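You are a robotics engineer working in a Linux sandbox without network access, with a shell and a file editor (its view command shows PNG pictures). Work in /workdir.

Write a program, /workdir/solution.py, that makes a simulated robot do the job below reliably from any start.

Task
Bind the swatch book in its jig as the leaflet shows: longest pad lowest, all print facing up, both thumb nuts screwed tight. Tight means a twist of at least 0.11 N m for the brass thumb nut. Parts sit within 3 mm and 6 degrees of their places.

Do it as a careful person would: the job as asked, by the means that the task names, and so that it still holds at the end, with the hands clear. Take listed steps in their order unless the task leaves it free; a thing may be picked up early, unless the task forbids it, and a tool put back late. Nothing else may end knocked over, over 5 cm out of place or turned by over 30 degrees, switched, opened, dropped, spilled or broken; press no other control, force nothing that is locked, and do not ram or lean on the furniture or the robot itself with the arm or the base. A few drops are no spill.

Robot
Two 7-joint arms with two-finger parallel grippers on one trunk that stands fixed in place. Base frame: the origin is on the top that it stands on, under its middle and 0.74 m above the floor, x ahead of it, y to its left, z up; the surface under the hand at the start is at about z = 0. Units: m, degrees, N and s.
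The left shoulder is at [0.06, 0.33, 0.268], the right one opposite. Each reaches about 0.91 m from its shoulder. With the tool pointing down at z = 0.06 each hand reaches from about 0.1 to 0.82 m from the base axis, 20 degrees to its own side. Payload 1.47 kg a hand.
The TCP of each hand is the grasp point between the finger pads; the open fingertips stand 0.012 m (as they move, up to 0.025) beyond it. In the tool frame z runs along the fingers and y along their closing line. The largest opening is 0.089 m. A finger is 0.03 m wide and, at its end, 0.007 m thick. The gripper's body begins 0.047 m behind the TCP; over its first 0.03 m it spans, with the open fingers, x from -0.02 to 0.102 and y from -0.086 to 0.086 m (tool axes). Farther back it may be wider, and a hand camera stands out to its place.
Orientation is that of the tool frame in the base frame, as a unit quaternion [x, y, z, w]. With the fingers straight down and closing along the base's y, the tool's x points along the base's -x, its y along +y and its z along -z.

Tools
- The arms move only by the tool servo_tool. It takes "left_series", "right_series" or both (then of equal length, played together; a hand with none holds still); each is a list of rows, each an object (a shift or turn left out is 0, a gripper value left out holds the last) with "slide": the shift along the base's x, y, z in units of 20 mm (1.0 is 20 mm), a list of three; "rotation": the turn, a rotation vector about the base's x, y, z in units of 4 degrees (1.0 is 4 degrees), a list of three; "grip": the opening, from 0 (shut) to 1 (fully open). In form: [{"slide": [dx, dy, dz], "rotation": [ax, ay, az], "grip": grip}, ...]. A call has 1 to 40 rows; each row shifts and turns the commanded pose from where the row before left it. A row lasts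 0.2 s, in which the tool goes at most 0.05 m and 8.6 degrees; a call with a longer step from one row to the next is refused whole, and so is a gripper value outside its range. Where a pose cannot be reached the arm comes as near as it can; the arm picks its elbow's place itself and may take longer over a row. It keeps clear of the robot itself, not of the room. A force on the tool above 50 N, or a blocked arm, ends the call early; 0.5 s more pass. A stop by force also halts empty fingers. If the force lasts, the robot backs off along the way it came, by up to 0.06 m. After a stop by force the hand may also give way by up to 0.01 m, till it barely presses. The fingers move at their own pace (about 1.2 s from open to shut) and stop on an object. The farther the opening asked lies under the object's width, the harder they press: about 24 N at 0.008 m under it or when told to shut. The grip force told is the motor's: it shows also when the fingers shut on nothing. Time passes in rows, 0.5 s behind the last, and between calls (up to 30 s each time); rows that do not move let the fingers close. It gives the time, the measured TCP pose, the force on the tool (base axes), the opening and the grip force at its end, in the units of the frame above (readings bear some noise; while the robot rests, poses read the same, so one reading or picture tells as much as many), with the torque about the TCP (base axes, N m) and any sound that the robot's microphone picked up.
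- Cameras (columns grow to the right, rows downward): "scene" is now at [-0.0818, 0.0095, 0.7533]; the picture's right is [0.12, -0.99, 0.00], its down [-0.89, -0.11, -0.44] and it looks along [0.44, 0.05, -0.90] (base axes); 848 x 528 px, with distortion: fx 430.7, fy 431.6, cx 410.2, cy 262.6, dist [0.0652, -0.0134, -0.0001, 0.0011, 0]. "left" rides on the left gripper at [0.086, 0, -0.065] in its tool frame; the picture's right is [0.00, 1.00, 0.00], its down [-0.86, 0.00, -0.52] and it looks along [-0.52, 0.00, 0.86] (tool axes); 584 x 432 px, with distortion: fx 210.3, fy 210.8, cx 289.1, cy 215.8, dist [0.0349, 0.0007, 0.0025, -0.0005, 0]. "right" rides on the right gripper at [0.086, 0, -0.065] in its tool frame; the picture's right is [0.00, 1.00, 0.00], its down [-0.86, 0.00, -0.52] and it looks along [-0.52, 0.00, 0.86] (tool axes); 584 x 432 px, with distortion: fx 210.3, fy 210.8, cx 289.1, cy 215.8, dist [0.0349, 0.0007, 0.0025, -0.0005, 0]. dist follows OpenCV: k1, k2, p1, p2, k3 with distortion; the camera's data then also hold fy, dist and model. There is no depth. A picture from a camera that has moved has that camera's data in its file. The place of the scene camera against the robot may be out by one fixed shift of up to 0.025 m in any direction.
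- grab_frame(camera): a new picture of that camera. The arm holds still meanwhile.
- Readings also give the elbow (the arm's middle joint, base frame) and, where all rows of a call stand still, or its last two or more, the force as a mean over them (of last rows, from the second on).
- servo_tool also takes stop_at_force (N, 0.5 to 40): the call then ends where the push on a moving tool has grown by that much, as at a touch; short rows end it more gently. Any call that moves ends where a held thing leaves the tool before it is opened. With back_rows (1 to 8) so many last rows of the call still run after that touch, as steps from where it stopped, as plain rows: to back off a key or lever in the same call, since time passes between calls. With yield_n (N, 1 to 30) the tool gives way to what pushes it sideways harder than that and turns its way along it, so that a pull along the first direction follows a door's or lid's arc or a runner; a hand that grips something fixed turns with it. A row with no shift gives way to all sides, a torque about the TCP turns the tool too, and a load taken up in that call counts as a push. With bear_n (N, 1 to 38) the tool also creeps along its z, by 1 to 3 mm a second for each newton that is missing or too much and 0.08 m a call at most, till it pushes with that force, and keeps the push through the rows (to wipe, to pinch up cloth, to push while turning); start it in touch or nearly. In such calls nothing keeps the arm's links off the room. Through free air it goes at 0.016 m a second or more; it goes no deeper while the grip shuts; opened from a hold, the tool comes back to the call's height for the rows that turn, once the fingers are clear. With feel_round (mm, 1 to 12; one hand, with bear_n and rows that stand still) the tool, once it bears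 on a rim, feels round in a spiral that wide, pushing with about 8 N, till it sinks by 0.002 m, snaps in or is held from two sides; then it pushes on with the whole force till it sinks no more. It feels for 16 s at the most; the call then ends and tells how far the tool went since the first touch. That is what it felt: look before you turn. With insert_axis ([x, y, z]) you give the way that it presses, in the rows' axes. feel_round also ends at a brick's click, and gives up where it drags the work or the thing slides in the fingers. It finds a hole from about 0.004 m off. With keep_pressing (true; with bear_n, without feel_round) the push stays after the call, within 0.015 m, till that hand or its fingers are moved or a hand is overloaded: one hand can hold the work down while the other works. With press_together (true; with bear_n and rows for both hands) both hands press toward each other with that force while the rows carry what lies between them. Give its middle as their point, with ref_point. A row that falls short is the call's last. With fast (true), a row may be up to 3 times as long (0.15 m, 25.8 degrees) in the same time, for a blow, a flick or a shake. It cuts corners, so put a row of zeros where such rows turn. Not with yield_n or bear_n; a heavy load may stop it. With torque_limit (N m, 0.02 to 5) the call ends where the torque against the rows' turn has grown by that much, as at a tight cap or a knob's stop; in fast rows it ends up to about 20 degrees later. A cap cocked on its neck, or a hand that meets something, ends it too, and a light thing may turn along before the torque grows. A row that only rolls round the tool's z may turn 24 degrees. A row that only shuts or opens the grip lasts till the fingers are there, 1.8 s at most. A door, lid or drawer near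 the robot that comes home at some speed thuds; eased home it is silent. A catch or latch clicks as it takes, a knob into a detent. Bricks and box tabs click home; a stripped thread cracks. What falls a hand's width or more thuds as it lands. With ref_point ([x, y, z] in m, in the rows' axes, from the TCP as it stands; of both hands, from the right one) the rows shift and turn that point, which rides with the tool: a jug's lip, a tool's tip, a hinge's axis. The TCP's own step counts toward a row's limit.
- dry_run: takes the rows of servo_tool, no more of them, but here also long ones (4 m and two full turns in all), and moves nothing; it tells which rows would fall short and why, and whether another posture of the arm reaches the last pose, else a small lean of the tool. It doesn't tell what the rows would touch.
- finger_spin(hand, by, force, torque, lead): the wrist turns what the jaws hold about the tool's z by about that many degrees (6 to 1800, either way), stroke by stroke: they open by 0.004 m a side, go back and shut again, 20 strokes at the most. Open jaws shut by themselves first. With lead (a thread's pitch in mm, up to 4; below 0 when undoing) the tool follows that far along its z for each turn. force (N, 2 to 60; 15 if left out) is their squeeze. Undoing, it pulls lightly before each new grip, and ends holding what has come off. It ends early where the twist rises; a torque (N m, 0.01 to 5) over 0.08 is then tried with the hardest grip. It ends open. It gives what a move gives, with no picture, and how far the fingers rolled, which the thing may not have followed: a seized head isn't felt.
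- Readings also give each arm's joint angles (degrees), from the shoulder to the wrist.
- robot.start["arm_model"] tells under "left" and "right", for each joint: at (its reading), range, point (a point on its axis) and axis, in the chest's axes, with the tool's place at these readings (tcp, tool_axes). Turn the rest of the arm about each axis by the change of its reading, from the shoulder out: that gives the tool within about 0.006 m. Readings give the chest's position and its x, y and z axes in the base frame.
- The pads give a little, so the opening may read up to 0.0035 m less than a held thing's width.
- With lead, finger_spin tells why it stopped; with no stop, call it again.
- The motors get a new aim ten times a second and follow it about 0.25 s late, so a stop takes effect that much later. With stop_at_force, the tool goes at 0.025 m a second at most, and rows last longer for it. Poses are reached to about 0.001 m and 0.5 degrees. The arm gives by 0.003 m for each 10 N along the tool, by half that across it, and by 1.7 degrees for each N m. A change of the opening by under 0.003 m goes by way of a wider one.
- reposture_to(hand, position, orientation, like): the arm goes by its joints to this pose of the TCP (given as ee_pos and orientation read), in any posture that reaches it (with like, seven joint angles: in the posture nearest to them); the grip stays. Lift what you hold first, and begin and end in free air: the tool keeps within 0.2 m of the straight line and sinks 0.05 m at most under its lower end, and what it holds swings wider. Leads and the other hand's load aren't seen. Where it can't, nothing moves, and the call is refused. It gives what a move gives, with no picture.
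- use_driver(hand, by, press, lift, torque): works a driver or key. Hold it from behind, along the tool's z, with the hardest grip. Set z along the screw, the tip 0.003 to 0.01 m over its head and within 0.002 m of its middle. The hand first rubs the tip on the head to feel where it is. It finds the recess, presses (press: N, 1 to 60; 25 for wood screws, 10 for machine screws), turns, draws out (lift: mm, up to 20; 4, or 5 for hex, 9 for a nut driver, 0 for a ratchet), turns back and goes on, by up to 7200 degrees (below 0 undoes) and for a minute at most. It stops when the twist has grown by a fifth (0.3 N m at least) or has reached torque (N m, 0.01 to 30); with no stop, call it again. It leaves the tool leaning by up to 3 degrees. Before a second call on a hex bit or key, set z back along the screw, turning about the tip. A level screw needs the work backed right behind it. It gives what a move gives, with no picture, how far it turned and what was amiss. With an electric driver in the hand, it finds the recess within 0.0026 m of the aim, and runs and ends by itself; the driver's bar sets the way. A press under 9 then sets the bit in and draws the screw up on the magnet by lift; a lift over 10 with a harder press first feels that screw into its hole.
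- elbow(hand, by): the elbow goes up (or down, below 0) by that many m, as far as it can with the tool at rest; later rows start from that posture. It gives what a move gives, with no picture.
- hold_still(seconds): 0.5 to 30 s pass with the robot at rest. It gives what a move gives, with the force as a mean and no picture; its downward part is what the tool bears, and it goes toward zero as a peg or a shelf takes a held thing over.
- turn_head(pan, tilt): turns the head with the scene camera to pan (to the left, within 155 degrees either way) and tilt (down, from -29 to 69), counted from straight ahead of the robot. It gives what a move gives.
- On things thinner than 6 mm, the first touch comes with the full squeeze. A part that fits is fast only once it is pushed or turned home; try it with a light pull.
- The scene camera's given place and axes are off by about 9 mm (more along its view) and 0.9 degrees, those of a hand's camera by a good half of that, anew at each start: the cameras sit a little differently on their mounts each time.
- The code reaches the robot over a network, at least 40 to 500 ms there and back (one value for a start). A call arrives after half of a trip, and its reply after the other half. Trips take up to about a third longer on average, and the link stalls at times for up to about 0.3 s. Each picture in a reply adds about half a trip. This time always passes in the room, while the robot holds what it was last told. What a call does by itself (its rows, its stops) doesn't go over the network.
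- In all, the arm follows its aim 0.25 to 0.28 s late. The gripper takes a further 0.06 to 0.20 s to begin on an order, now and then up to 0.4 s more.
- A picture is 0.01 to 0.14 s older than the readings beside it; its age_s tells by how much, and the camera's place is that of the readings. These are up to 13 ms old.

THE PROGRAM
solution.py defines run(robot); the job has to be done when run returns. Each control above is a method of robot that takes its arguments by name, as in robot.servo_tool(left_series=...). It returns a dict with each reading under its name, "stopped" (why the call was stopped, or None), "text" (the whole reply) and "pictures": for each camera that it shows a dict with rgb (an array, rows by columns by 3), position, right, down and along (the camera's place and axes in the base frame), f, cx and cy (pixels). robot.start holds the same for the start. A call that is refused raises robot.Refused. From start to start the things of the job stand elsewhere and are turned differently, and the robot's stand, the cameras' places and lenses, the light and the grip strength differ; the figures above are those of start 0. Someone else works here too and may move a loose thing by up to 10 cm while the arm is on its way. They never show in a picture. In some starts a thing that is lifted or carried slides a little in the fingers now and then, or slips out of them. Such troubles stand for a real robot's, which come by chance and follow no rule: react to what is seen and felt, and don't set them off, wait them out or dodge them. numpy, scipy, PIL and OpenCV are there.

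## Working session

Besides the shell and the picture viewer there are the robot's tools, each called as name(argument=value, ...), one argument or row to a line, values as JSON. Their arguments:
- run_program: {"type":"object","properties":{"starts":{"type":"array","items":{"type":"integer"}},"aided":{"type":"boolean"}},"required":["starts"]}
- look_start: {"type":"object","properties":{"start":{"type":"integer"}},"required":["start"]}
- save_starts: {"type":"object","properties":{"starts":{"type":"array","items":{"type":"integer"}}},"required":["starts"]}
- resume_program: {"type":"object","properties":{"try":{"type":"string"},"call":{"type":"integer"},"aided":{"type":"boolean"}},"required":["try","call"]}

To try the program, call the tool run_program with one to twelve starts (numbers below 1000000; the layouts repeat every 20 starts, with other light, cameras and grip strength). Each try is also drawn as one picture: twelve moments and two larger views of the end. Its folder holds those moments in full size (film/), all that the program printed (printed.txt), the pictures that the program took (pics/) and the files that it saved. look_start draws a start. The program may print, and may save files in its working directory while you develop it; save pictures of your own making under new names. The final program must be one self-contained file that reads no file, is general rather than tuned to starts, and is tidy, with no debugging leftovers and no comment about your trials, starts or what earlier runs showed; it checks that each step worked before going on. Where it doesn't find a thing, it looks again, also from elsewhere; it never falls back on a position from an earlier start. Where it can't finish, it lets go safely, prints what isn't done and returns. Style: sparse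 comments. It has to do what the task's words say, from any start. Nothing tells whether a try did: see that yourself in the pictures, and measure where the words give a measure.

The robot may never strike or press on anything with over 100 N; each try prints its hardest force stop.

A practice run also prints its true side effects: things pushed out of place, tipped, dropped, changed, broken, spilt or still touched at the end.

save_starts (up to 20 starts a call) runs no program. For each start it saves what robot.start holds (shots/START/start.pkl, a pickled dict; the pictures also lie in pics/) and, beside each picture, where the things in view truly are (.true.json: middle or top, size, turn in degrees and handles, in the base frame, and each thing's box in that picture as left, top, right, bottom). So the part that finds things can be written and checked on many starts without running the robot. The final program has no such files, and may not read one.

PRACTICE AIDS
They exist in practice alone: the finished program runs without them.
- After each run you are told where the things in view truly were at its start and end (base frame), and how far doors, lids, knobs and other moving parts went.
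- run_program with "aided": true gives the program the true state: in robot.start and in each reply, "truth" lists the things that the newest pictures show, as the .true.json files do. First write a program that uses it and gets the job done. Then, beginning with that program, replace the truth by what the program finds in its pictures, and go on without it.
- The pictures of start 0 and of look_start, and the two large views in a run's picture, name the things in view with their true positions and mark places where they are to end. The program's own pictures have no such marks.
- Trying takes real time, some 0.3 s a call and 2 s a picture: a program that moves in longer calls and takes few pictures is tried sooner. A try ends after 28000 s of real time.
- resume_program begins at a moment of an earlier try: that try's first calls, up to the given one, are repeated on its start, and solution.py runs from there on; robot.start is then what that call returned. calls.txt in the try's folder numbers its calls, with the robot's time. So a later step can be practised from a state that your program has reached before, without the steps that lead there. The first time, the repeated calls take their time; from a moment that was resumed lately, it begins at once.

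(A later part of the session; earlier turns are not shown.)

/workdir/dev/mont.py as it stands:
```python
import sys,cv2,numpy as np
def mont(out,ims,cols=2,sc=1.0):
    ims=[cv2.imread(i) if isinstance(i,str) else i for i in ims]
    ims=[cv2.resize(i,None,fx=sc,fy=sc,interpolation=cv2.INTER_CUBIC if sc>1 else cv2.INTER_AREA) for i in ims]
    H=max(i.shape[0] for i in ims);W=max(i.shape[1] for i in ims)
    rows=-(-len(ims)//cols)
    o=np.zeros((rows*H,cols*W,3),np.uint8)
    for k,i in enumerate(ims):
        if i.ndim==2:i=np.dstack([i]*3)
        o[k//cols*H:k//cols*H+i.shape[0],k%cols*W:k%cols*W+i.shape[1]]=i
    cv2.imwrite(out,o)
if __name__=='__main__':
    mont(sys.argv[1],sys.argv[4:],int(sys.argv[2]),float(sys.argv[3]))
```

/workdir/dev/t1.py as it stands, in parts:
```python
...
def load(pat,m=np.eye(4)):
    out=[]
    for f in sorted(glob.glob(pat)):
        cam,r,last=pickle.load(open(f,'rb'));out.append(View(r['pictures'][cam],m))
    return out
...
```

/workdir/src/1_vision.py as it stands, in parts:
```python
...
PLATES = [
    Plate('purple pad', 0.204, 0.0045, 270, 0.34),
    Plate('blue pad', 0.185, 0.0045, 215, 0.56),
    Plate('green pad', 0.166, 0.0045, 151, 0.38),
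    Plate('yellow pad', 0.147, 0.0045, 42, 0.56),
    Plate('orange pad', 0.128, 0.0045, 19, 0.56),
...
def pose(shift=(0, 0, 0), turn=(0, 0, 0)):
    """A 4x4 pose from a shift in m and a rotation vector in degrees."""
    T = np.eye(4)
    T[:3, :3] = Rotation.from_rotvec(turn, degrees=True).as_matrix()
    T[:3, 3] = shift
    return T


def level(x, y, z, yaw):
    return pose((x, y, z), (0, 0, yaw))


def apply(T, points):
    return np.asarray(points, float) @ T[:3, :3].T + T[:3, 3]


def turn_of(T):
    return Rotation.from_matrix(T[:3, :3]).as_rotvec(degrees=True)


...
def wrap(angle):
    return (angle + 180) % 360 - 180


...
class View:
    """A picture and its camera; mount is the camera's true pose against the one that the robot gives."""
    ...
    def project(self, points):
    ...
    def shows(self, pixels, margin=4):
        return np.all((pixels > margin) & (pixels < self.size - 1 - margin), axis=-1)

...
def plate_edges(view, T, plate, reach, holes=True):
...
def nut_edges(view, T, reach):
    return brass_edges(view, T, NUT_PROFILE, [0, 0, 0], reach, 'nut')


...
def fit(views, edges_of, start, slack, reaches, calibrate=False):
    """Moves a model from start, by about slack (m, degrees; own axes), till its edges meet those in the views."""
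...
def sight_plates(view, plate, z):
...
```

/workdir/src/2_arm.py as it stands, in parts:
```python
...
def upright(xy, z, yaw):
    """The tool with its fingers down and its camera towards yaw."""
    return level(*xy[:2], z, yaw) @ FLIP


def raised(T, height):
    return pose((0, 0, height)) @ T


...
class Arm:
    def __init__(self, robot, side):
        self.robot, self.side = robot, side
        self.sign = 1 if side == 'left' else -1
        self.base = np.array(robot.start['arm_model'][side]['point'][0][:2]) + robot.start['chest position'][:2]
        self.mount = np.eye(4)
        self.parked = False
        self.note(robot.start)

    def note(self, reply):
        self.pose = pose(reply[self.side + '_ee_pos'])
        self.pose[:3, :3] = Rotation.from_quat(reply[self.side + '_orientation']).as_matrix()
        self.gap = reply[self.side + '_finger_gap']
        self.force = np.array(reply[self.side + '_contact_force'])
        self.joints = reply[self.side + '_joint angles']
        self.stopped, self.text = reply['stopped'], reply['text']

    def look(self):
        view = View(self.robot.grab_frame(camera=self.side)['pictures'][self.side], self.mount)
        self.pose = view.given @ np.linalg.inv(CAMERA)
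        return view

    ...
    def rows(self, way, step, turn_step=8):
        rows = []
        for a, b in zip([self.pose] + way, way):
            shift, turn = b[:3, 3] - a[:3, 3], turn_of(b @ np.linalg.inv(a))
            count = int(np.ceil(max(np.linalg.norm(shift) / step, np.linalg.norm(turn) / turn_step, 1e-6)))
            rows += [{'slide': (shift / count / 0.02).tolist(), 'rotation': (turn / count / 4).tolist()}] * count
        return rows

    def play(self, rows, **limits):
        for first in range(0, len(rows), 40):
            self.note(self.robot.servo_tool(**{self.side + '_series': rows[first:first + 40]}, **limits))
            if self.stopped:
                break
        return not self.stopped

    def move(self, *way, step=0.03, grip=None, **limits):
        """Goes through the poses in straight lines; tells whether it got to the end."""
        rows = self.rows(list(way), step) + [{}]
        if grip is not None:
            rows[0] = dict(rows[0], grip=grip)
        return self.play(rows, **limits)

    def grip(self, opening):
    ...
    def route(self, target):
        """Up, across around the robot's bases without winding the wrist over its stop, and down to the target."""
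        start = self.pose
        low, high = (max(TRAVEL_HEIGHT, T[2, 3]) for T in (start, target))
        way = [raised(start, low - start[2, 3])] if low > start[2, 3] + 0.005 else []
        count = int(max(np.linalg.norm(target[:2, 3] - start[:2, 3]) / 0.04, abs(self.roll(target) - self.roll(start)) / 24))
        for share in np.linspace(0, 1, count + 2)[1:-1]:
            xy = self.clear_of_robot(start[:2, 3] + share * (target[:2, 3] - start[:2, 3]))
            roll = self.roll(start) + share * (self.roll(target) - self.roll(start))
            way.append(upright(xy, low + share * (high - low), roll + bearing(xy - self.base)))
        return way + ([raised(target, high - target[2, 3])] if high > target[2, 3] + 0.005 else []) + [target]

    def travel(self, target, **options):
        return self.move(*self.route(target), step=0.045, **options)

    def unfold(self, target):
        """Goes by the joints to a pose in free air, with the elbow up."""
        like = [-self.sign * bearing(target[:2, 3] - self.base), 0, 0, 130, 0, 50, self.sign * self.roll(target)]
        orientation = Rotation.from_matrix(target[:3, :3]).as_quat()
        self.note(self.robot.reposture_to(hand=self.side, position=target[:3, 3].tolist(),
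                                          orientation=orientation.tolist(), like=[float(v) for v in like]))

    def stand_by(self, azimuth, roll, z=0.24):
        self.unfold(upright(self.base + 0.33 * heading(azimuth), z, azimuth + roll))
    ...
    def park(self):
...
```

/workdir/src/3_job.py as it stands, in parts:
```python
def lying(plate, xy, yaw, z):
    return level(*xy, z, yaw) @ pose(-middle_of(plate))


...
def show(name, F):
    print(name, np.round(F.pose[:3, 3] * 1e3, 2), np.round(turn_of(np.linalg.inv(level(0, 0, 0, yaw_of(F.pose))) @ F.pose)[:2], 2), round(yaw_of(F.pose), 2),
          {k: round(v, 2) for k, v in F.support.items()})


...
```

run_program(
  starts=[10],
)

```text
start 10: the program ran to its end; ended at 60 s after 77 calls; force stops 0; side effects: none; picture: runs/008_start10/film.png
truly, at the start (base frame, m): purple card pad middle [0.4, -0.249, 0.014], turned -78.0 degrees; blue card pad middle [0.488, 0.321, 0.014], turned -82.0 degrees; green card pad middle [0.309, 0.297, 0.014], turned -82.0 degrees; yellow card pad middle [0.488, -0.231, 0.014], turned -78.0 degrees; orange card pad middle [0.398, 0.309, 0.014], turned -82.0 degrees; pink card pad middle [0.311, -0.267, 0.014], turned -78.0 degrees; front cover middle [0.47, 0.058, 0.014], turned -62.0 degrees; brass thumb nut middle [0.392, 0.142, 0.007], turned -52.0 degrees; brass thumb nut middle [0.163, 0.086, 0.007], turned 93.0 degrees; card rest middle [0.398, 0.309, 0.006], turned -82.0 degrees; back cover middle [0.31, 0.02, 0.028], turned -90.0 degrees; cover rest middle [0.47, 0.058, 0.006], turned -62.0 degrees; cover board carton middle [0.7, 0.46, 0.045], turned -88.0 degrees; leaflet middle [0.669, -0.094, 0.133], turned -89.0 degrees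; card rest middle [0.4, -0.249, 0.006], turned -78.0 degrees
truly, at the end (base frame, m): purple card pad middle [0.4, -0.249, 0.014], turned -78.0 degrees; blue card pad middle [0.488, 0.321, 0.014], turned -82.0 degrees; green card pad middle [0.309, 0.297, 0.014], turned -82.0 degrees; yellow card pad middle [0.488, -0.231, 0.014], turned -78.0 degrees; orange card pad middle [0.398, 0.309, 0.014], turned -82.0 degrees; pink card pad middle [0.311, -0.267, 0.014], turned -78.0 degrees; front cover middle [0.47, 0.058, 0.014], turned -62.0 degrees; brass thumb nut middle [0.392, 0.142, 0.007], turned -52.0 degrees; brass thumb nut middle [0.163, 0.086, 0.007], turned 93.0 degrees; back cover middle [0.31, 0.02, 0.028], turned -90.0 degrees; cover rest middle [0.47, 0.058, 0.006], turned -62.0 degrees; card rest middle [0.398, 0.309, 0.006], turned -82.0 degrees; card rest middle [0.4, -0.249, 0.006], turned -78.0 degrees; leaflet middle [0.669, -0.094, 0.133], turned -89.0 degrees
.8, 44.5, 137.7] 
[ 0.  0. -4.] 4 0 [] cam [-0.71  0.95 -1.26] [ 0.04 -0.02  0.04] read [-0.1  0.1 -0.3] [43.9, -8.4, 4.1, 144.9, 0.7, 43.6, 137.6] 
[ 0.  0. -4.] 4 0 [] cam [-0.56  1.05 -1.06] [ 0.04 -0.    0.03] read [-0.  0.  0.] [43.9, -7.9, 4.1, 145.1, 0.7, 42.9, 137.7] 
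[ 0.  0. -4.] 4 0 [] cam [ 0.19  1.15 -1.16] [0.04 0.   0.06] read [ 1.   0.1 -0.1] [43.8, -7.3, 4.1, 145.2, 0.6, 42.1, 137.6] 
[ 0.  0. -4.] 4 0 [] cam [ 0.57  0.85 -1.77] [0.05 0.   0.05] read [ 0.8 -0.2 -0.7] [43.8, -6.6, 4.2, 145.5, 0.6, 41.2, 137.7] 
[ 0.  0. -4.] 4 0 ['stop_at_force'] cam [-0.6   1.07 -0.89] [ 0.06 -0.01  0.06] read [-0.3 -0.1  0.1] [43.8, -6.4, 4.3, 145.8, 0.6, 40.6, 137.8] 
[ 0.  0. -4.] 4 0 ['stop_at_force'] cam [-0.74  0.75 -1.26] [ 0.04 -0.01  0.03] read [-0.  -0.2 -0.5] [43.7, -5.7, 4.3, 146.0, 0.5, 39.7, 137.8] 
[ 0.  0. -4.] 4 0 ['stop_at_force'] cam [-0.94  0.95 -0.67] [ 0.05 -0.    0.04] read [-0.4 -0.2  0.3] [43.7, -5.3, 4.4, 146.3, 0.5, 39.1, 137.9] 
[ 0.  0. -4.] 4 0 ['stop_at_force'] cam [-0.73  0.75 -1.17] [ 0.05 -0.02  0.04] read [-0.3 -0.5 -0.2] [43.7, -4.6, 4.4, 146.5, 0.4, 38.2, 138.0] 
[0. 0. 6.] 2 0 ['stop_at_force'] cam [-0.89  0.72 -1.12] [ 0.01 -0.03  0.05] read [-0.3 -0.4  0. ] [43.6, -5.5, 4.5, 146.2, 0.5, 39.3, 137.9] 
[0. 0. 6.] 2 0 ['stop_at_force'] cam [-1.11  1.05 -1.16] [ 0.04 -0.03  0.04] read [-0.6 -0.3 -0.2] [43.6, -6.4, 4.5, 145.9, 0.6, 40.5, 137.8] 
[0. 0. 6.] 2 0 ['stop_at_force'] cam [-0.6   1.22 -0.63] [ 0.02 -0.02  0.05] read [0.1 0.  0.2] [43.5, -7.2, 4.5, 145.5, 0.7, 41.7, 137.7] 
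[0. 0. 6.] 2 0 ['stop_at_force'] cam [-0.6   0.21 -1.21] [ 0.   -0.05  0.03] read [-0.2 -0.8 -0.2] [43.5, -7.9, 4.6, 145.1, 0.8, 42.8, 137.7] 
time_s: 59.3
left_ee_pos: [0.3122, 0.0492, 0.1198]
left_orientation: [0.706, 0.708, 0.001, 0.0]
left_contact_force: [0.5, 0.1, -0.4]
left_torque: [-0.01, 0.0, -0.01]
left_finger_gap: 0.0888
left_grasp_force: 0.0
left_joint angles: [43.5, -7.9, 4.6, 145.1, 0.8, 42.8, 137.7]
left_elbow: [0.0675, 0.318, 0.5658]
right_ee_pos: [0.2595, -0.6768, 0.2999]
right_orientation: [1.0, 0.002, 0.001, -0.002]
right_contact_force: [-0.7, 0.5, -0.1]
right_torque: [0.02, 0.02, 0.0]
right_finger_gap: 0.0889
right_grasp_force: 0.0
right_joint angles: [-57.5, -15.2, -2.3, 120.8, -0.4, 74.5, -59.9]
right_elbow: [0.0476, -0.3096, 0.5657]
left joints allow a turn about the tool's z of: [320.0, -40.0]
chest position: [-0.0, -0.0, 0.2679]
chest axes: [[1.0, 0.0, 0.0], [0.0, 1.0, 0.0], [0.0, 0.0, 1.0]]
head pan, tilt: [6.3, 60.5]
```

```bash
cd /workdir; cut -c1-200 runs/008_start10/printed.txt
```

```text
unfold         cam [-1.01  0.66 -0.78] [ 0.06 -0.04  0.04] read [-0.7 -0.6  0.3] [45.3, -12.8, 3.1, 142.3, 0.7, 50.5, 138.0] 
[  0.   0. -40.] 2 0 [] cam [-0.82  1.08 -0.4 ] [0.07 0.01 0.06] read [-0.1 -0.2  0.3] [44.8, -8.3, 3.6, 145.3, 0.6, 43.0, 138.0] 
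again          cam [-0.9   0.95 -0.37] [ 0.05 -0.    0.06] read [-0.8  1.1 -0.4] [44.8, -8.3, 3.6, 145.3, 0.6, 43.0, 138.0] 
[0. 0. 0.] 3 0 [] cam [-0.89  0.94 -0.15] [ 0.04 -0.02  0.06] read [-0.3 -0.2  0.5] [44.8, -8.4, 3.5, 145.4, 0.6, 43.0, 138.0] 
[0. 0. 0.] 10 0 [] cam [-0.89  0.95 -0.16] [ 0.04 -0.02  0.06] read [-0.3 -0.2  0.5] [44.8, -8.4, 3.5, 145.4, 0.6, 43.0, 138.0] 
[ 0.  0. -4.] 1 0 [] cam [-0.68  0.79 -0.72] [0.08 0.02 0.03] read [-0.1 -0.2  0.5] [44.7, -7.7, 3.6, 145.6, 0.6, 42.2, 138.1] 
[ 0.  0. -4.] 1 0 [] cam [-0.3   1.03 -1.13] [ 0.02 -0.02  0.05] read [ 0.3  0.2 -0.1] [44.7, -7.2, 3.6, 145.9, 0.5, 41.3, 138.0] 
[ 0.  0. -4.] 1 0 [] cam [-0.33  0.96 -1.18] [ 0.05 -0.02  0.04] read [-0.1  0.1 -0.4] [44.6, -6.6, 3.7, 146.1, 0.5, 40.5, 138.1] 
[ 0.  0. -4.] 1 0 [] cam [ 0.17  0.55 -1.06] [ 0.04 -0.02  0.04] read [ 0.7 -0.4  0.1] [44.6, -5.9, 3.7, 146.2, 0.4, 39.8, 138.1] 
[0. 0. 4.] 1 0 [] cam [-0.3   0.93 -0.73] [ 0.02 -0.03  0.04] read [0.2 0.  0.1] [44.6, -6.6, 3.7, 146.1, 0.5, 40.6, 138.1] 
[0. 0. 4.] 1 0 [] cam [-0.39  1.15 -1.06] [ 0.04 -0.03  0.05] read [0.1 0.3 0. ] [44.5, -7.2, 3.7, 146.0, 0.6, 41.2, 138.0] 
[0. 0. 4.] 1 0 [] cam [ 0.3   1.82 -0.83] [ 0.02 -0.03  0.05] read [0.6 0.8 0. ] [44.4, -7.7, 3.7, 145.7, 0.6, 42.1, 137.9] 
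[0. 0. 4.] 1 0 [] cam [ 0.09  0.72 -0.73] [ 0.02 -0.03  0.04] read [ 0.6 -0.6  0.5] [44.5, -8.2, 3.8, 145.3, 0.6, 42.9, 137.9] 
[ 0.  0. -4.] 1 2 [] cam [-1.    1.32 -0.43] [ 0.02 -0.02  0.05] read [-0.6  0.4  0.5] [44.5, -7.9, 3.9, 145.8, 0.6, 42.2, 138.0] 
[ 0.  0. -4.] 1 2 [] cam [ 0.2   1.35 -0.66] [ 0.04 -0.03  0.04] read [0.7 0.3 0.2] [44.3, -7.2, 3.9, 145.9, 0.6, 41.4, 137.9] 
[ 0.  0. -4.] 1 2 [] cam [ 0.27  1.05 -1.07] [ 0.05 -0.01  0.04] read [ 0.6 -0.1  0. ] [44.3, -6.6, 3.9, 146.0, 0.5, 40.6, 138.0] 
[ 0.  0. -4.] 1 2 [] cam [-0.29  0.63 -1.33] [ 0.02 -0.02  0.06] read [ 0.4 -0.5 -0.6] [44.3, -5.9, 4.0, 146.3, 0.5, 39.7, 138.1] 
[0. 0. 8.] 1 0 [] cam [-0.49  0.91 -0.91] [ 0.01 -0.04  0.04] read [-0.1 -0.1  0. ] [44.3, -7.2, 4.1, 145.9, 0.6, 41.3, 138.0] 
[0. 0. 8.] 1 0 [] cam [-0.81  1.41 -1.51] [ 0.01 -0.03  0.03] read [-0.2  0.1 -0.2] [44.2, -8.3, 4.1, 145.6, 0.7, 42.7, 137.9] 
[0. 0. 8.] 1 0 [] cam [-1.09  1.42 -1.53] [ 0.02 -0.03  0.05] read [-0.4  0.5 -0.4] [44.1, -9.4, 4.2, 145.1, 0.8, 44.3, 137.8] 
[0.4 0.  0. ] 1 0 [] cam [-0.4   1.54 -1.65] [ 0.03 -0.03  0.04] read [ 0.2  0.6 -0.6] [44.1, -9.2, 4.1, 144.9, 0.8, 44.3, 137.7] 
[0.4 0.  0. ] 1 0 [] cam [-0.81  1.5  -0.4 ] [ 0.   -0.04  0.03] read [-0.2  0.6  0.8] [44.1, -9.4, 4.1, 144.9, 0.8, 44.5, 137.7] 
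[0.4 0.  0. ] 1 0 [] cam [-0.01  0.64 -0.75] [ 0.04 -0.02  0.05] read [ 0.4 -0.5  0.4] [44.0, -9.0, 4.1, 144.6, 0.8, 44.5, 137.7] 
[0.4 0.  0. ] 1 0 [] cam [-0.49  0.63 -0.63] [ 0.02 -0.03  0.05] read [-0.1 -0.5  0.5] [44.0, -9.1, 4.1, 144.6, 0.8, 44.5, 137.7] 
[0.4 0.  0. ] 1 0 [] cam [-0.9   0.63 -0.74] [ 0.03 -0.02  0.05] read [-0.5 -0.5  0.5] [44.0, -9.1, 4.1, 144.6, 0.8, 44.5, 137.7] 
[0.4 0.  0. ] 1 0 [] cam [-1.3   0.63 -0.74] [ 0.03 -0.02  0.05] read [-0.9 -0.5  0.5] [44.0, -9.1, 4.1, 144.6, 0.8, 44.5, 137.7] 
[ 0.  0. -4.] 4 0 [] cam [-0.71  0.95 -1.26] [ 0.04 -0.02  0.04] read [-0.1  0.1 -0.3] [43.9, -8.4, 4.1, 144.9, 0.7, 43.6, 137.6] 
[ 0.  0. -4.] 4 0 [] cam [-0.56  1.05 -1.06] [ 0.04 -0.    0.03] read [-0.  0.  0.] [43.9, -7.9, 4.1, 145.1, 0.7, 42.9, 137.7] 
[ 0.  0. -4.] 4 0 [] cam [ 0.19  1.15 -1.16] [0.04 0.   0.06] read [ 1.   0.1 -0.1] [43.8, -7.3, 4.1, 145.2, 0.6, 42.1, 137.6] 
[ 0.  0. -4.] 4 0 [] cam [ 0.57  0.85 -1.77] [0.05 0.   0.05] read [ 0.8 -0.2 -0.7] [43.8, -6.6, 4.2, 145.5, 0.6, 41.2, 137.7] 
[ 0.  0. -4.] 4 0 ['stop_at_force'] cam [-0.6   1.07 -0.89] [ 0.06 -0.01  0.06] read [-0.3 -0.1  0.1] [43.8, -6.4, 4.3, 145.8, 0.6, 40.6, 137.8] 
[ 0.  0. -4.] 4 0 ['stop_at_force'] cam [-0.74  0.75 -1.26] [ 0.04 -0.01  0.03] read [-0.  -0.2 -0.5] [43.7, -5.7, 4.3, 146.0, 0.5, 39.7, 137.8] 
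[ 0.  0. -4.] 4 0 ['stop_at_force'] cam [-0.94  0.95 -0.67] [ 0.05 -0.    0.04] read [-0.4 -0.2  0.3] [43.7, -5.3, 4.4, 146.3, 0.5, 39.1, 137.9] 
[ 0.  0. -4.] 4 0 ['stop_at_force'] cam [-0.73  0.75 -1.17] [ 0.05 -0.02  0.04] read [-0.3 -0.5 -0.2] [43.7, -4.6, 4.4, 146.5, 0.4, 38.2, 138.0] 
[0. 0. 6.] 2 0 ['stop_at_force'] cam [-0.89  0.72 -1.12] [ 0.01 -0.03  0.05] read [-0.3 -0.4  0. ] [43.6, -5.5, 4.5, 146.2, 0.5, 39.3, 137.9] 
[0. 0. 6.] 2 0 ['stop_at_force'] cam [-1.11  1.05 -1.16] [ 0.04 -0.03  0.04] read [-0.6 -0.3 -0.2] [43.6, -6.4, 4.5, 145.9, 0.6, 40.5, 137.8] 
[0. 0. 6.] 2 0 ['stop_at_force'] cam [-0.6   1.22 -0.63] [ 0.02 -0.02  0.05] read [0.1 0.  0.2] [43.5, -7.2, 4.5, 145.5, 0.7, 41.7, 137.7] 
[0. 0. 6.] 2 0 ['stop_at_force'] cam [-0.6   0.21 -1.21] [ 0.   -0.05  0.03] read [-0.2 -0.8 -0.2] [43.5, -7.9, 4.6, 145.1, 0.8, 42.8, 137.7] 
time_s: 59.3
left_ee_pos: [0.3122, 0.0492, 0.1198]
left_orientation: [0.706, 0.708, 0.001, 0.0]
left_contact_force: [0.5, 0.1, -0.4]
left_torque: [-0.01, 0.0, -0.01]
left_finger_gap: 0.0888
left_grasp_force: 0.0
left_joint angles: [43.5, -7.9, 4.6, 145.1, 0.8, 42.8, 137.7]
left_elbow: [0.0675, 0.318, 0.5658]
right_ee_pos: [0.2595, -0.6768, 0.2999]
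right_orientation: [1.0, 0.002, 0.001, -0.002]
right_contact_force: [-0.7, 0.5, -0.1]
right_torque: [0.02, 0.02, 0.0]
right_finger_gap: 0.0889
right_grasp_force: 0.0
right_joint angles: [-57.5, -15.2, -2.3, 120.8, -0.4, 74.5, -59.9]
right_elbow: [0.0476, -0.3096, 0.5657]
left joints allow a turn about the tool's z of: [320.0, -40.0]
chest position: [-0.0, -0.0, 0.2679]
chest axes: [[1.0, 0.0, 0.0], [0.0, 1.0, 0.0], [0.0, 0.0, 1.0]]
head pan, tilt: [6.3, 60.5]
```

```bash
cd /workdir; python3 - <<'E'
import re
s=open('src/2_arm.py').read()
s=s.replace('''        self.parked = False
        self.note(robot.start)
''','''        self.parked = False
        self.bias = np.zeros(3)
        self.note(robot.start)
        self.aim = self.pose.copy()
''')
s=s.replace("zip([self.pose] + way, way)","zip([self.aim] + way, way)")
s=s.replace('''        return self.play(rows, **limits)
''','''        self.aim = way[-1].copy()
        return self.play(rows, **limits)
''')
s=s.replace("        start = self.pose\n","        start = self.aim\n")
s=s.replace('''like=[float(v) for v in like]))
''','''like=[float(v) for v in like]))
        self.aim = target.copy()
''')
open('src/2_arm.py','w').write(s)
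E
cat > dev/x1.py <<'E'

def run(robot):
    np.set_printoptions(suppress=True, linewidth=200)
    L, R = Arm(robot, 'left'), Arm(robot, 'right')
    R.park(); L.park()
    for a in (L, R):
        def rep(tag, look=True):
            read = a.pose.copy()
            if look: a.look()
            print(f'{tag:8s}', 'read-aim', np.round((read - a.aim)[:3, 3] * 1e3, 1), np.round(turn_of(a.pose @ np.linalg.inv(a.aim)), 2), 'cam-read', np.round((a.pose - read)[:3, 3] * 1e3, 1) if look else '', a.joints, a.stopped or '')
        a.unfold(upright((0.31, 0.05), 0.16, 90)); rep('unfold')
        for xy, z, yaw in [((0.31, 0.12), 0.09, 90), ((0.31, 0.07), 0.085, 90), ((0.27, 0.1), 0.12, 10), ((0.45, 0.3 * a.sign), 0.07, 110), ((0.31, 0.0), 0.09, 90), ((0.29, 0.3 * a.sign), 0.07, 70), ((0.31, 0.0), 0.09, 90)]:
            T = upright(xy, z, yaw)
            a.travel(T); rep('travel')
            a.play([{}] * 3); rep('  still', 0)
            a.move(raised(T, -0.004)); rep('  step', 0)
            a.move(raised(T, 0.0)); rep('  step', 0)
        a.park()
E
cat src/1_vision.py src/2_arm.py dev/x1.py > solution.py
```

```text
(no output)
```

run_program(
  starts=[10],
)

```text
start 10: the program crashed; ended at 56 s after 40 calls; force stops 0; side effects: none; picture: runs/009_start10/film.png
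truly, at the start (base frame, m): purple card pad middle [0.4, -0.249, 0.014], turned -78.0 degrees; blue card pad middle [0.488, 0.321, 0.014], turned -82.0 degrees; green card pad middle [0.309, 0.297, 0.014], turned -82.0 degrees; yellow card pad middle [0.488, -0.231, 0.014], turned -78.0 degrees; orange card pad middle [0.398, 0.309, 0.014], turned -82.0 degrees; pink card pad middle [0.311, -0.267, 0.014], turned -78.0 degrees; front cover middle [0.47, 0.058, 0.014], turned -62.0 degrees; brass thumb nut middle [0.392, 0.142, 0.007], turned -52.0 degrees; brass thumb nut middle [0.163, 0.086, 0.007], turned 93.0 degrees; card rest middle [0.398, 0.309, 0.006], turned -82.0 degrees; back cover middle [0.31, 0.02, 0.028], turned -90.0 degrees; cover rest middle [0.47, 0.058, 0.006], turned -62.0 degrees; cover board carton middle [0.7, 0.46, 0.045], turned -88.0 degrees; leaflet middle [0.669, -0.094, 0.133], turned -89.0 degrees; card rest middle [0.4, -0.249, 0.006], turned -78.0 degrees
truly, at the end (base frame, m): purple card pad middle [0.4, -0.249, 0.014], turned -78.0 degrees; blue card pad middle [0.488, 0.321, 0.014], turned -82.0 degrees; green card pad middle [0.309, 0.297, 0.014], turned -82.0 degrees; yellow card pad middle [0.488, -0.231, 0.014], turned -78.0 degrees; orange card pad middle [0.398, 0.309, 0.014], turned -82.0 degrees; pink card pad middle [0.311, -0.267, 0.014], turned -78.0 degrees; front cover middle [0.47, 0.058, 0.014], turned -62.0 degrees; brass thumb nut middle [0.392, 0.142, 0.007], turned -52.0 degrees; brass thumb nut middle [0.163, 0.086, 0.007], turned 93.0 degrees; back cover middle [0.31, 0.02, 0.028], turned -90.0 degrees; cover rest middle [0.47, 0.058, 0.006], turned -62.0 degrees; card rest middle [0.4, -0.249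, 0.006], turned -78.0 degrees; card rest middle [0.398, 0.309, 0.006], turned -82.0 degrees; leaflet middle [0.669, -0.094, 0.133], turned -89.0 degrees
0.19  0.36] cam-read  [22.3, 1.9, -17.9, 144.6, 1.3, 33.4, 113.6] 
travel   read-aim [-1.7  0.7 -0.4] [-0.01 -0.02 -0.23] cam-read [-0.6  1.2 -0.9] [42.6, 2.4, 10.4, 139.7, -0.8, 38.1, 143.5] 
  still  read-aim [-1.6  0.9 -0.3] [-0.   -0.16 -0.16] cam-read  [42.6, 2.3, 10.4, 139.7, -0.8, 38.0, 143.5] 
  step   read-aim [-0.4  1.  -0.5] [ 0.08 -0.08 -0.16] cam-read  [42.5, 3.0, 10.3, 139.7, -1.0, 37.3, 143.5] 
  step   read-aim [-0.5  1.   0.5] [-0.   -0.16 -0.16] cam-read  [42.5, 2.4, 10.3, 139.5, -0.8, 38.2, 143.4] 
travel   read-aim [ 1.5 -0.1 -0.9] [-0.08 -0.04 -0.11] cam-read [-0.4  1.  -0.7] [22.6, -32.8, -20.6, 174.6, -18.1, 37.9, 89.5] 
  still  read-aim [ 1.7 -0.2 -0.8] [-0.03 -0.16  0.05] cam-read  [22.6, -32.8, -20.5, 174.6, -18.1, 37.8, 89.6] 
  step   read-aim [ 0.8 -0.6  0. ] [0.   0.   0.05] cam-read  [22.5, -32.1, -20.6, 174.9, -18.2, 36.8, 89.6] 
  step   read-aim [ 1.2 -0.7 -0.3] [ 0.07 -0.09  0.05] cam-read  [22.5, -33.1, -20.3, 174.7, -18.0, 38.0, 89.6] 
travel   read-aim [ 0.9 -0.2 -0.3] [-0.31  0.2  -0.31] cam-read [-0.5  1.  -0.8] [43.7, 2.7, 9.0, 139.2, -0.2, 38.0, 142.7] 
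  still  read-aim [ 0.9  0.2 -0.2] [-0.16  0.16 -0.16] cam-read  [43.7, 2.7, 9.0, 139.3, -0.2, 38.0, 142.6] 
  step   read-aim [ 0.7  0.2 -0.6] [-0.16  0.16 -0.16] cam-read  [43.6, 3.2, 9.0, 139.5, -0.4, 37.2, 142.7] 
  step   read-aim [ 0.5  0.5 -0.5] [-0.16  0.16 -0.16] cam-read  [43.6, 2.6, 9.0, 139.4, -0.2, 37.9, 142.6] 
Traceback (most recent call last):
  File "solution.py", line 463, in run
    a.unfold(upright((0.31, 0.05), 0.16, 90)); rep('unfold')
    ~~~~~~~~^^^^^^^^^^^^^^^^^^^^^^^^^^^^^^^^^
  File "solution.py", line 436, in unfold
    self.note(self.robot.reposture_to(hand=self.side, position=target[:3, 3].tolist(),
              ~~~~~~~~~~~~~~~~~~~~~~~^^^^^^^^^^^^^^^^^^^^^^^^^^^^^^^^^^^^^^^^^^^^^^^^^
Refused: it found no way there; nothing moved
```

```bash
cd /workdir; cut -c1-200 runs/009_start10/printed.txt
```

```text
unfold   read-aim [-0.6 -0.6  0.1] [ 0.01 -0.22 -0.11] cam-read [-0.4  1.2 -1.1] [44.5, -12.9, 3.9, 142.5, 0.8, 50.3, 137.8] 
travel   read-aim [-0.3 -0.2  0. ] [-0.03  0.07 -0.13] cam-read [-0.5  1.3 -0.7] [40.2, -13.3, -0.1, 156.6, 0.0, 36.8, 130.1] 
  still  read-aim [-0.2 -0.2  0.1] [0. 0. 0.] cam-read  [40.2, -13.3, -0.1, 156.6, -0.1, 36.8, 130.1] 
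  step   read-aim [-0.2  0.   0.2] [0. 0. 0.] cam-read  [40.1, -12.6, -0.1, 156.8, 0.0, 35.9, 130.1] 
  step   read-aim [ 0.1 -0.4  0.2] [0. 0. 0.] cam-read  [40.1, -13.2, 0.0, 156.5, 0.0, 36.8, 130.1] 
travel   read-aim [-0.3  0.9 -1. ] [-0.02  0.07 -0.14] cam-read [-0.3  1.2 -0.9] [41.6, -5.9, 4.5, 150.4, 0.8, 35.6, 135.4] 
  still  read-aim [-0.3  1.1 -1. ] [0. 0. 0.] cam-read  [41.6, -5.9, 4.5, 150.4, 0.8, 35.5, 135.4] 
  step   read-aim [-0.1  1.2 -0.9] [0.08 0.08 0.  ] cam-read  [41.6, -5.3, 4.5, 150.6, 0.7, 34.8, 135.5] 
  step   read-aim [ 0.9  0.6 -0.7] [0. 0. 0.] cam-read  [41.5, -5.8, 4.5, 150.2, 0.8, 35.5, 135.4] 
travel   read-aim [-0.1  0.3 -0.2] [-0.16 -0.17 -0.23] cam-read [ 0.   0.7 -1. ] [53.8, -21.6, -6.5, 157.7, -3.6, 43.7, 60.2] 
  still  read-aim [ 0.   0.2 -0.2] [-0.09 -0.24 -0.13] cam-read  [53.8, -21.6, -6.5, 157.7, -3.5, 43.7, 60.3] 
  step   read-aim [ 0.3 -0.3 -0.5] [-0.09 -0.24 -0.13] cam-read  [53.8, -20.9, -6.5, 157.9, -3.5, 42.7, 60.2] 
  step   read-aim [ 0.4 -0.3 -0.3] [-0.21 -0.25 -0.13] cam-read  [53.7, -21.5, -6.4, 157.6, -3.5, 43.6, 60.2] 
travel   read-aim [ 1.6  0.4 -0.1] [-0.22 -0.11  0.14] cam-read [-0.8  0.9 -1. ] [22.3, 2.0, -17.9, 144.5, 1.3, 33.5, 113.6] 
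  still  read-aim [ 1.4  0.3 -0.1] [-0.13 -0.19  0.36] cam-read  [22.3, 1.9, -17.9, 144.6, 1.3, 33.4, 113.6] 
  step   read-aim [ 0.5  0.3 -0.3] [-0.13 -0.19  0.2 ] cam-read  [22.3, 2.5, -17.8, 144.9, 1.6, 32.6, 113.3] 
  step   read-aim [ 1.3  0.3 -0.2] [-0.13 -0.19  0.36] cam-read  [22.3, 1.9, -17.9, 144.6, 1.3, 33.4, 113.6] 
travel   read-aim [-1.7  0.7 -0.4] [-0.01 -0.02 -0.23] cam-read [-0.6  1.2 -0.9] [42.6, 2.4, 10.4, 139.7, -0.8, 38.1, 143.5] 
  still  read-aim [-1.6  0.9 -0.3] [-0.   -0.16 -0.16] cam-read  [42.6, 2.3, 10.4, 139.7, -0.8, 38.0, 143.5] 
  step   read-aim [-0.4  1.  -0.5] [ 0.08 -0.08 -0.16] cam-read  [42.5, 3.0, 10.3, 139.7, -1.0, 37.3, 143.5] 
  step   read-aim [-0.5  1.   0.5] [-0.   -0.16 -0.16] cam-read  [42.5, 2.4, 10.3, 139.5, -0.8, 38.2, 143.4] 
travel   read-aim [ 1.5 -0.1 -0.9] [-0.08 -0.04 -0.11] cam-read [-0.4  1.  -0.7] [22.6, -32.8, -20.6, 174.6, -18.1, 37.9, 89.5] 
  still  read-aim [ 1.7 -0.2 -0.8] [-0.03 -0.16  0.05] cam-read  [22.6, -32.8, -20.5, 174.6, -18.1, 37.8, 89.6] 
  step   read-aim [ 0.8 -0.6  0. ] [0.   0.   0.05] cam-read  [22.5, -32.1, -20.6, 174.9, -18.2, 36.8, 89.6] 
  step   read-aim [ 1.2 -0.7 -0.3] [ 0.07 -0.09  0.05] cam-read  [22.5, -33.1, -20.3, 174.7, -18.0, 38.0, 89.6] 
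travel   read-aim [ 0.9 -0.2 -0.3] [-0.31  0.2  -0.31] cam-read [-0.5  1.  -0.8] [43.7, 2.7, 9.0, 139.2, -0.2, 38.0, 142.7] 
  still  read-aim [ 0.9  0.2 -0.2] [-0.16  0.16 -0.16] cam-read  [43.7, 2.7, 9.0, 139.3, -0.2, 38.0, 142.6] 
  step   read-aim [ 0.7  0.2 -0.6] [-0.16  0.16 -0.16] cam-read  [43.6, 3.2, 9.0, 139.5, -0.4, 37.2, 142.7] 
  step   read-aim [ 0.5  0.5 -0.5] [-0.16  0.16 -0.16] cam-read  [43.6, 2.6, 9.0, 139.4, -0.2, 37.9, 142.6] 
Traceback (most recent call last):
  File "solution.py", line 463, in run
    a.unfold(upright((0.31, 0.05), 0.16, 90)); rep('unfold')
    ~~~~~~~~^^^^^^^^^^^^^^^^^^^^^^^^^^^^^^^^^
  File "solution.py", line 436, in unfold
    self.note(self.robot.reposture_to(hand=self.side, position=target[:3, 3].tolist(),
              ~~~~~~~~~~~~~~~~~~~~~~~^^^^^^^^^^^^^^^^^^^^^^^^^^^^^^^^^^^^^^^^^^^^^^^^^
Refused: it found no way there; nothing moved
```

```bash
cd /workdir; grep -n grab runs/007_start10/calls.txt | tr '\n' ' ' | cut -c1-1500; ls runs/007_start10/pics/*.png | xargs -n1 basename | tr '\n' ' '; cat runs/007_start10/pics/000_left.json
```

```text
3:3 8.1 s grab_frame 6:6 11.8 s grab_frame 10:10 18.5 s grab_frame 14:14 26.0 s grab_frame 16:16 29.6 s grab_frame 18:18 33.3 s grab_frame 20:20 35.1 s grab_frame 22:22 36.8 s grab_frame 27:27 46.9 s grab_frame 29:29 50.5 s grab_frame 31:31 54.1 s grab_frame 33:33 56.2 s grab_frame 35:35 57.8 s grab_frame 37:37 61.6 s grab_frame 40:40 63.5 s grab_frame 44:44 70.6 s grab_frame 46:46 71.9 s grab_frame 48:48 73.3 s grab_frame 50:50 74.7 s grab_frame 52:52 77.6 s grab_frame 54:54 79.0 s grab_frame 57:57 81.8 s grab_frame 62:62 90.9 s grab_frame 65:65 92.8 s grab_frame 69:69 100.2 s grab_frame 71:71 101.5 s grab_frame 73:73 102.9 s grab_frame 75:75 104.3 s grab_frame 77:77 107.7 s grab_frame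 79:79 111.5 s grab_frame 82:82 114.5 s grab_frame 84:84 117.0 s grab_frame 87:87 118.9 s grab_frame 91:91 126.0 s grab_frame 93:93 127.3 s grab_frame 95:95 128.7 s grab_frame 97:97 130.0 s grab_frame 99:99 132.0 s grab_frame 101:101 133.4 s grab_frame 104:104 136.2 s grab_frame 109:109 145.8 s grab_frame 112:112 147.7 s grab_frame 116:116 155.1 s grab_frame 118:118 156.4 s grab_frame 120:120 157.8 s grab_frame 122:122 159.2 s grab_frame 124:124 162.3 s grab_frame 126:126 165.1 s grab_frame 129:129 168.1 s grab_frame 134:134 177.1 s grab_frame 137:137 178.7 s grab_frame 141:141 186.0 s grab_frame 143:143 187.3 s grab_frame 145:145 188.6 s grab_frame 147:147 190.0 s grab_frame 149:149 193.0 s grab_frame 151:151 195.6 s grab_frame 154:154 198.4 s grab_frame 159:159 207.2 s grab_frame 162:162 209.
000_left.png 000_right.png 000_scene.png 004_scene.png 007_left.png 012_right.png 017_left.png 020_left.png 022_left.png 025_left.png 027_left.png 033_right.png 036_right.png 038_right.png 041_right.png 043_right.png 046_right.png 049_right.png 054_right.png 056_right.png 059_right.png 061_right.png 063_right.png 066_right.png 069_right.png 075_left.png 079_left.png 084_left.png 086_left.png 088_left.png 090_left.png 093_left.png 095_left.png 099_left.png 101_left.png 104_left.png 109_left.png 111_left.png 114_left.png 116_left.png 118_left.png 120_left.png 124_left.png 130_right.png 133_right.png 138_right.png 140_right.png 142_right.png 144_right.png 147_right.png 149_right.png 152_right.png 158_left.png 161_left.png 166_left.png 168_left.png 170_left.png 172_left.png 175_left.png 177_left.png 180_left.png 186_right.png 189_right.png 194_right.png 196_right.png 198_right.png 200_right.png 202_right.png 204_right.png 207_right.png 213_left.png 216_left.png 221_left.png 223_left.png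 225_left.png 227_left.png 229_left.png 231_left.png 234_left.png {"position": [0.3568, 0.2982, 0.3175], "right": [0.002, 1.0, -0.0002], "down": [0.8561, -0.0016, 0.5168], "along": [0.5168, -0.0012, -0.8561], "f": 210.3, "cx": 289.1, "cy": 215.8, "fy": 210.8, "dist": [0.0349, 0.0007, 0.0025, -0.0005, 0], "model": "radial", "age_s": 0.022}
```

```bash
cd /workdir; cat > dev/util.py <<'E'
import json,sys,glob,os,time,pickle
sys.path.insert(0,'/workdir/dev')
from mont import mont
for _f in sorted(glob.glob('/workdir/src/*.py')): exec(open(_f).read())
np.set_printoptions(suppress=True,linewidth=200,precision=2)
def pic(path,m=np.eye(4)):
    d=json.load(open(path.replace('.png','.json')));d['rgb']=cv2.imread(path)[...,::-1].copy();return View(d,m)
def drawfit(v,edges,T,sc=2,box=None):
    im=cv2.resize(v.rgb[...,::-1].copy(),None,fx=sc,fy=sc,interpolation=cv2.INTER_CUBIC)
    for e in edges:
        for p,q,f in zip(v.project(apply(T,e.points)),e.pixels,e.found):
            cv2.circle(im,tuple(np.round((p+.5)*sc-.5).astype(int).tolist()),0 if sc<4 else 1,(0,255,0),-1)
            if f: cv2.circle(im,tuple(np.round((q+.5)*sc-.5).astype(int).tolist()),0 if sc<4 else 1,(0,0,255),-1)
    if box is not None: im=im[box[1]*sc:box[3]*sc,box[0]*sc:box[2]*sc]
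    return im
E
python3 dev/mont.py v/a.png 2 1.3 runs/007_start10/pics/{075_left,079_left,084_left,054_right}.png
```

```text
(no output)
```

View /workdir/v/a.png

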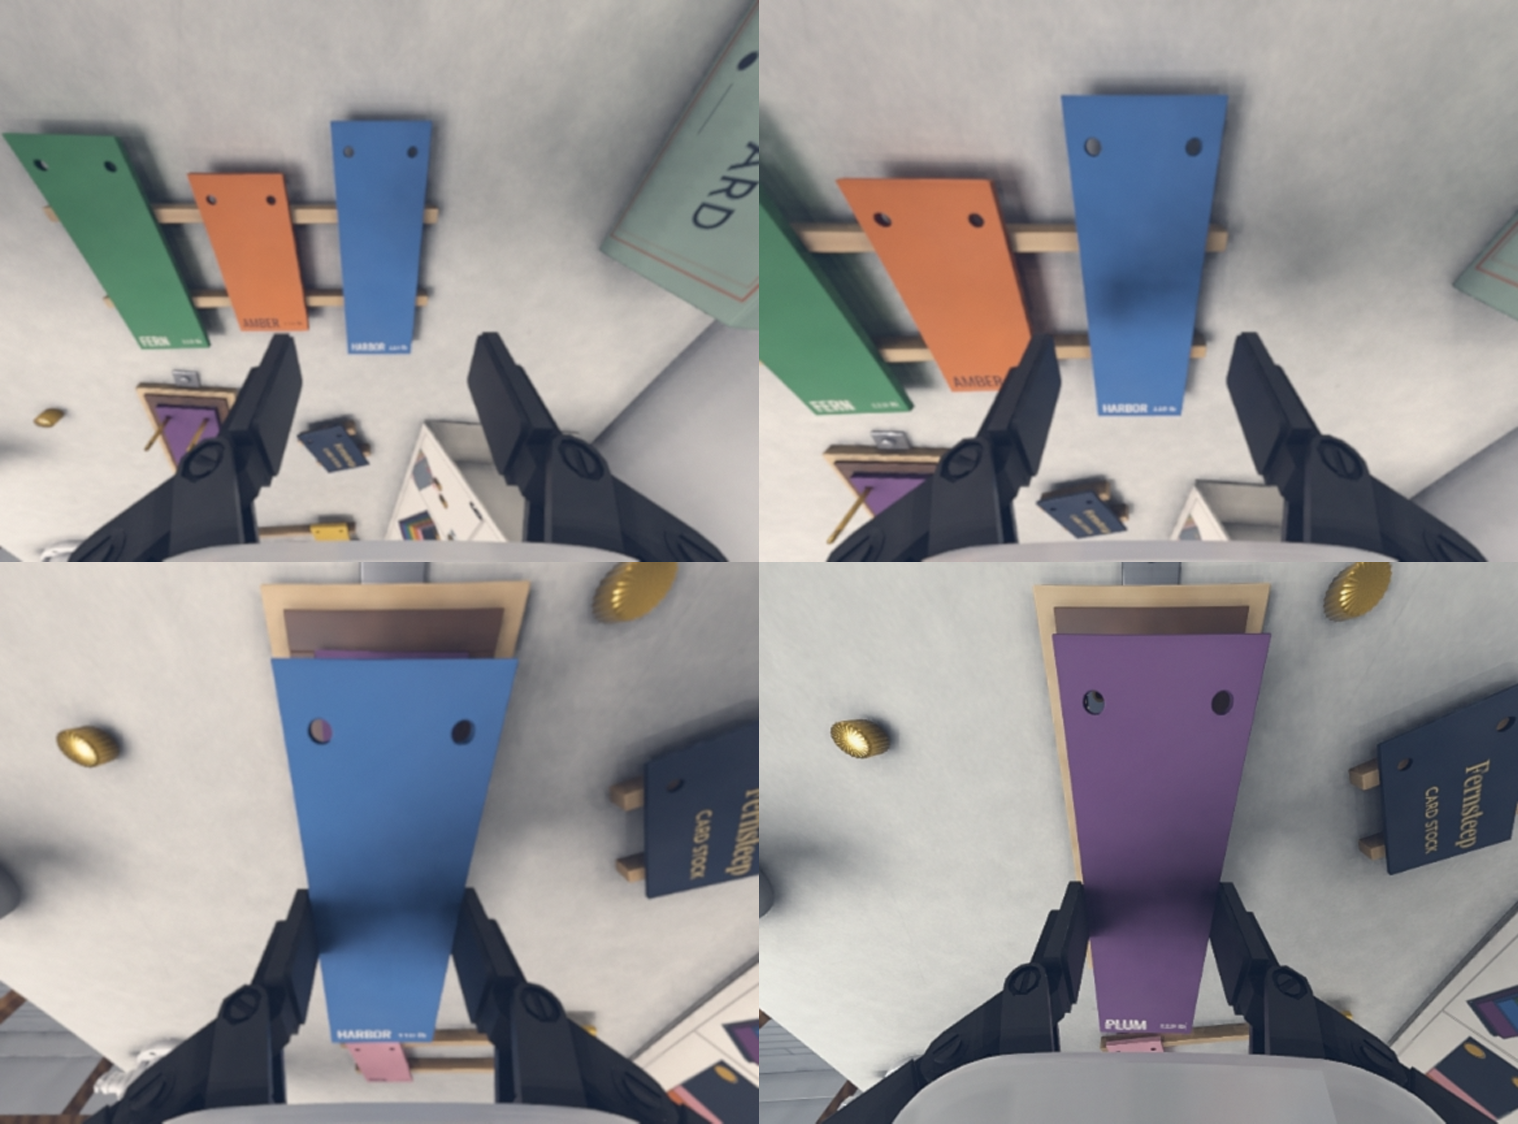

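```bash
cd /workdir; cat > dev/t2.py <<'E'
exec(open('dev/util.py').read())
ML=pose(np.array([-3.47,-1.14,-2.78])*1e-3,[-0.45,0.06,0.19]);MR=pose(np.array([-5.83,0.96,-11.31])*1e-3,[0.11,-0.38,-0.4])
P='runs/007_start10/pics/'
for f,pl in (('075_left',1),('079_left',1),('046_right',0),('049_right',0),('186_right',5),('189_right',5),('133_right',3)):
    v=pic(P+f+'.png',ML if 'left' in f else MR);plate=PLATES[pl]
    s=sight_plates(v,plate,.0165)[0]
    for tail in (1,0):
        F=fit([v],lambda v,T,r:[e for e in plate_edges(v,T,plate,r) if tail or e.group!='tail'],lying(plate,s.xy,90+wrap(2*(s.yaw-90))/2,.0165),[.005,.005,.008,4,4,3],[10,6,4,2.5,2,1.5])
        show(f+str(tail),F)
ims=[]
for f in sorted(glob.glob(P+'*_left.png')+glob.glob(P+'*_right.png'))[2:]:
    v=pic(f,ML if 'left' in f else MR)
    for xy in ((.392,.142),(.163,.086)):
        p=v.project([*xy,.006]);d=np.linalg.norm(v.camera[:3,3]-[*xy,0])
        if v.shows(p,35) and d<.2 and len(ims)<15 and int(f[len(P):][:3]) in (17,20,22,25,27,36,38,63,66,95,149,177,204,213,216,231,234):
            F=fit([v],nut_edges,level(*xy,0,0),[.003,.003,1e-5,.01,.01,.01],[4,2.5,2,1.5]);show(f[len(P):],F)
            p=p.astype(int);ims.append(drawfit(v,nut_edges(v,F.pose,1.5),F.pose,5,(p[0]-30,p[1]-30,p[0]+30,p[1]+30)))
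mont('v/a.png',ims,5)
E
python3 dev/t2.py
```

```text
075_left1 [476.3  397.36  16.39] [-2.89 -3.78] 98.29 {'head': 1.0, 'holes': 0.97, 'side': 0.72, 'tail': 0.5}
075_left0 [476.43 397.66  16.47] [-1.25  0.52] 97.95 {'head': 1.0, 'holes': 0.97, 'side': 0.98}
079_left1 [476.32 397.33  16.57] [-2.78 -2.64] 98.36 {'head': 1.0, 'holes': 1.0, 'side': 0.6, 'tail': 0.67}
079_left0 [476.54 397.48  16.55] [-0.87  0.01] 97.97 {'head': 1.0, 'holes': 0.97, 'side': 1.0}
046_right1 [ 381.44 -165.17   16.06] [-0.18  0.11] 101.71 {'head': 1.0, 'holes': 1.0, 'side': 1.0, 'tail': 1.0}
046_right0 [ 381.42 -165.17   16.31] [-0.17  0.51] 101.7 {'head': 1.0, 'holes': 1.0, 'side': 1.0}
049_right1 [ 381.62 -165.04   16.82] [0.3  0.02] 101.69 {'head': 1.0, 'holes': 1.0, 'side': 1.0, 'tail': 1.0}
049_right0 [ 381.62 -165.02   16.93] [0.41 0.3 ] 101.68 {'head': 1.0, 'holes': 1.0, 'side': 1.0}
186_right1 [ 302.83 -229.82   16.32] [-0.01  0.11] 101.6 {'head': 0.67, 'holes': 1.0, 'side': 1.0, 'tail': 1.0}
186_right0 [ 302.81 -229.82   16.29] [-0.24  1.3 ] 101.56 {'head': 1.0, 'holes': 1.0, 'side': 1.0}
189_right1 [ 303.01 -229.51   16.71] [0.23 0.07] 101.71 {'head': 0.06, 'holes': 1.0, 'side': 1.0, 'tail': 1.0}
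189_right0 [ 302.96 -229.53   16.75] [-0.23  0.39] 101.69 {'head': 0.06, 'holes': 1.0, 'side': 1.0}
133_right1 [ 475.66 -174.7    16.82] [ 0.32 -0.  ] 101.67 {'head': 0.44, 'holes': 1.0, 'side': 1.0, 'tail': 1.0}
133_right0 [ 475.63 -174.73   16.77] [-0.21  0.15] 101.67 {'head': 0.39, 'holes': 1.0, 'side': 1.0}
022_left.png [392.07 142.29  -0.  ] [-0. -0.] -0.0 {'nut': 0.86}
025_left.png [391.94 142.7   -0.  ] [ 0. -0.] 0.0 {'nut': 0.61}
036_right.png [391.36 142.28   0.  ] [ 0. -0.] -0.0 {'nut': 0.72}
038_right.png [391.76 141.62  -0.  ] [-0. -0.] -0.0 {'nut': 0.93}
063_right.png [161.62  85.47  -0.  ] [-0. -0.] 0.0 {'nut': 0.76}
066_right.png [161.65  85.31  -0.  ] [ 0. -0.] 0.0 {'nut': 0.79}
149_right.png [391.68 141.95  -0.  ] [-0.  0.] 0.0 {'nut': 0.72}
149_right.png [161.51  84.97  -0.  ] [-0. -0.] -0.0 {'nut': 0.72}
177_left.png [391.83 142.65  -0.  ] [-0.  0.] -0.0 {'nut': 0.75}
177_left.png [162.15  85.72  -0.  ] [-0. -0.] -0.0 {'nut': 0.64}
204_right.png [391.9  141.69  -0.  ] [-0. -0.] 0.0 {'nut': 0.84}
231_left.png [392.07 142.52  -0.  ] [-0. -0.] -0.0 {'nut': 0.72}
234_left.png [391.64 142.71   0.  ] [ 0. -0.] -0.0 {'nut': 0.6}
```

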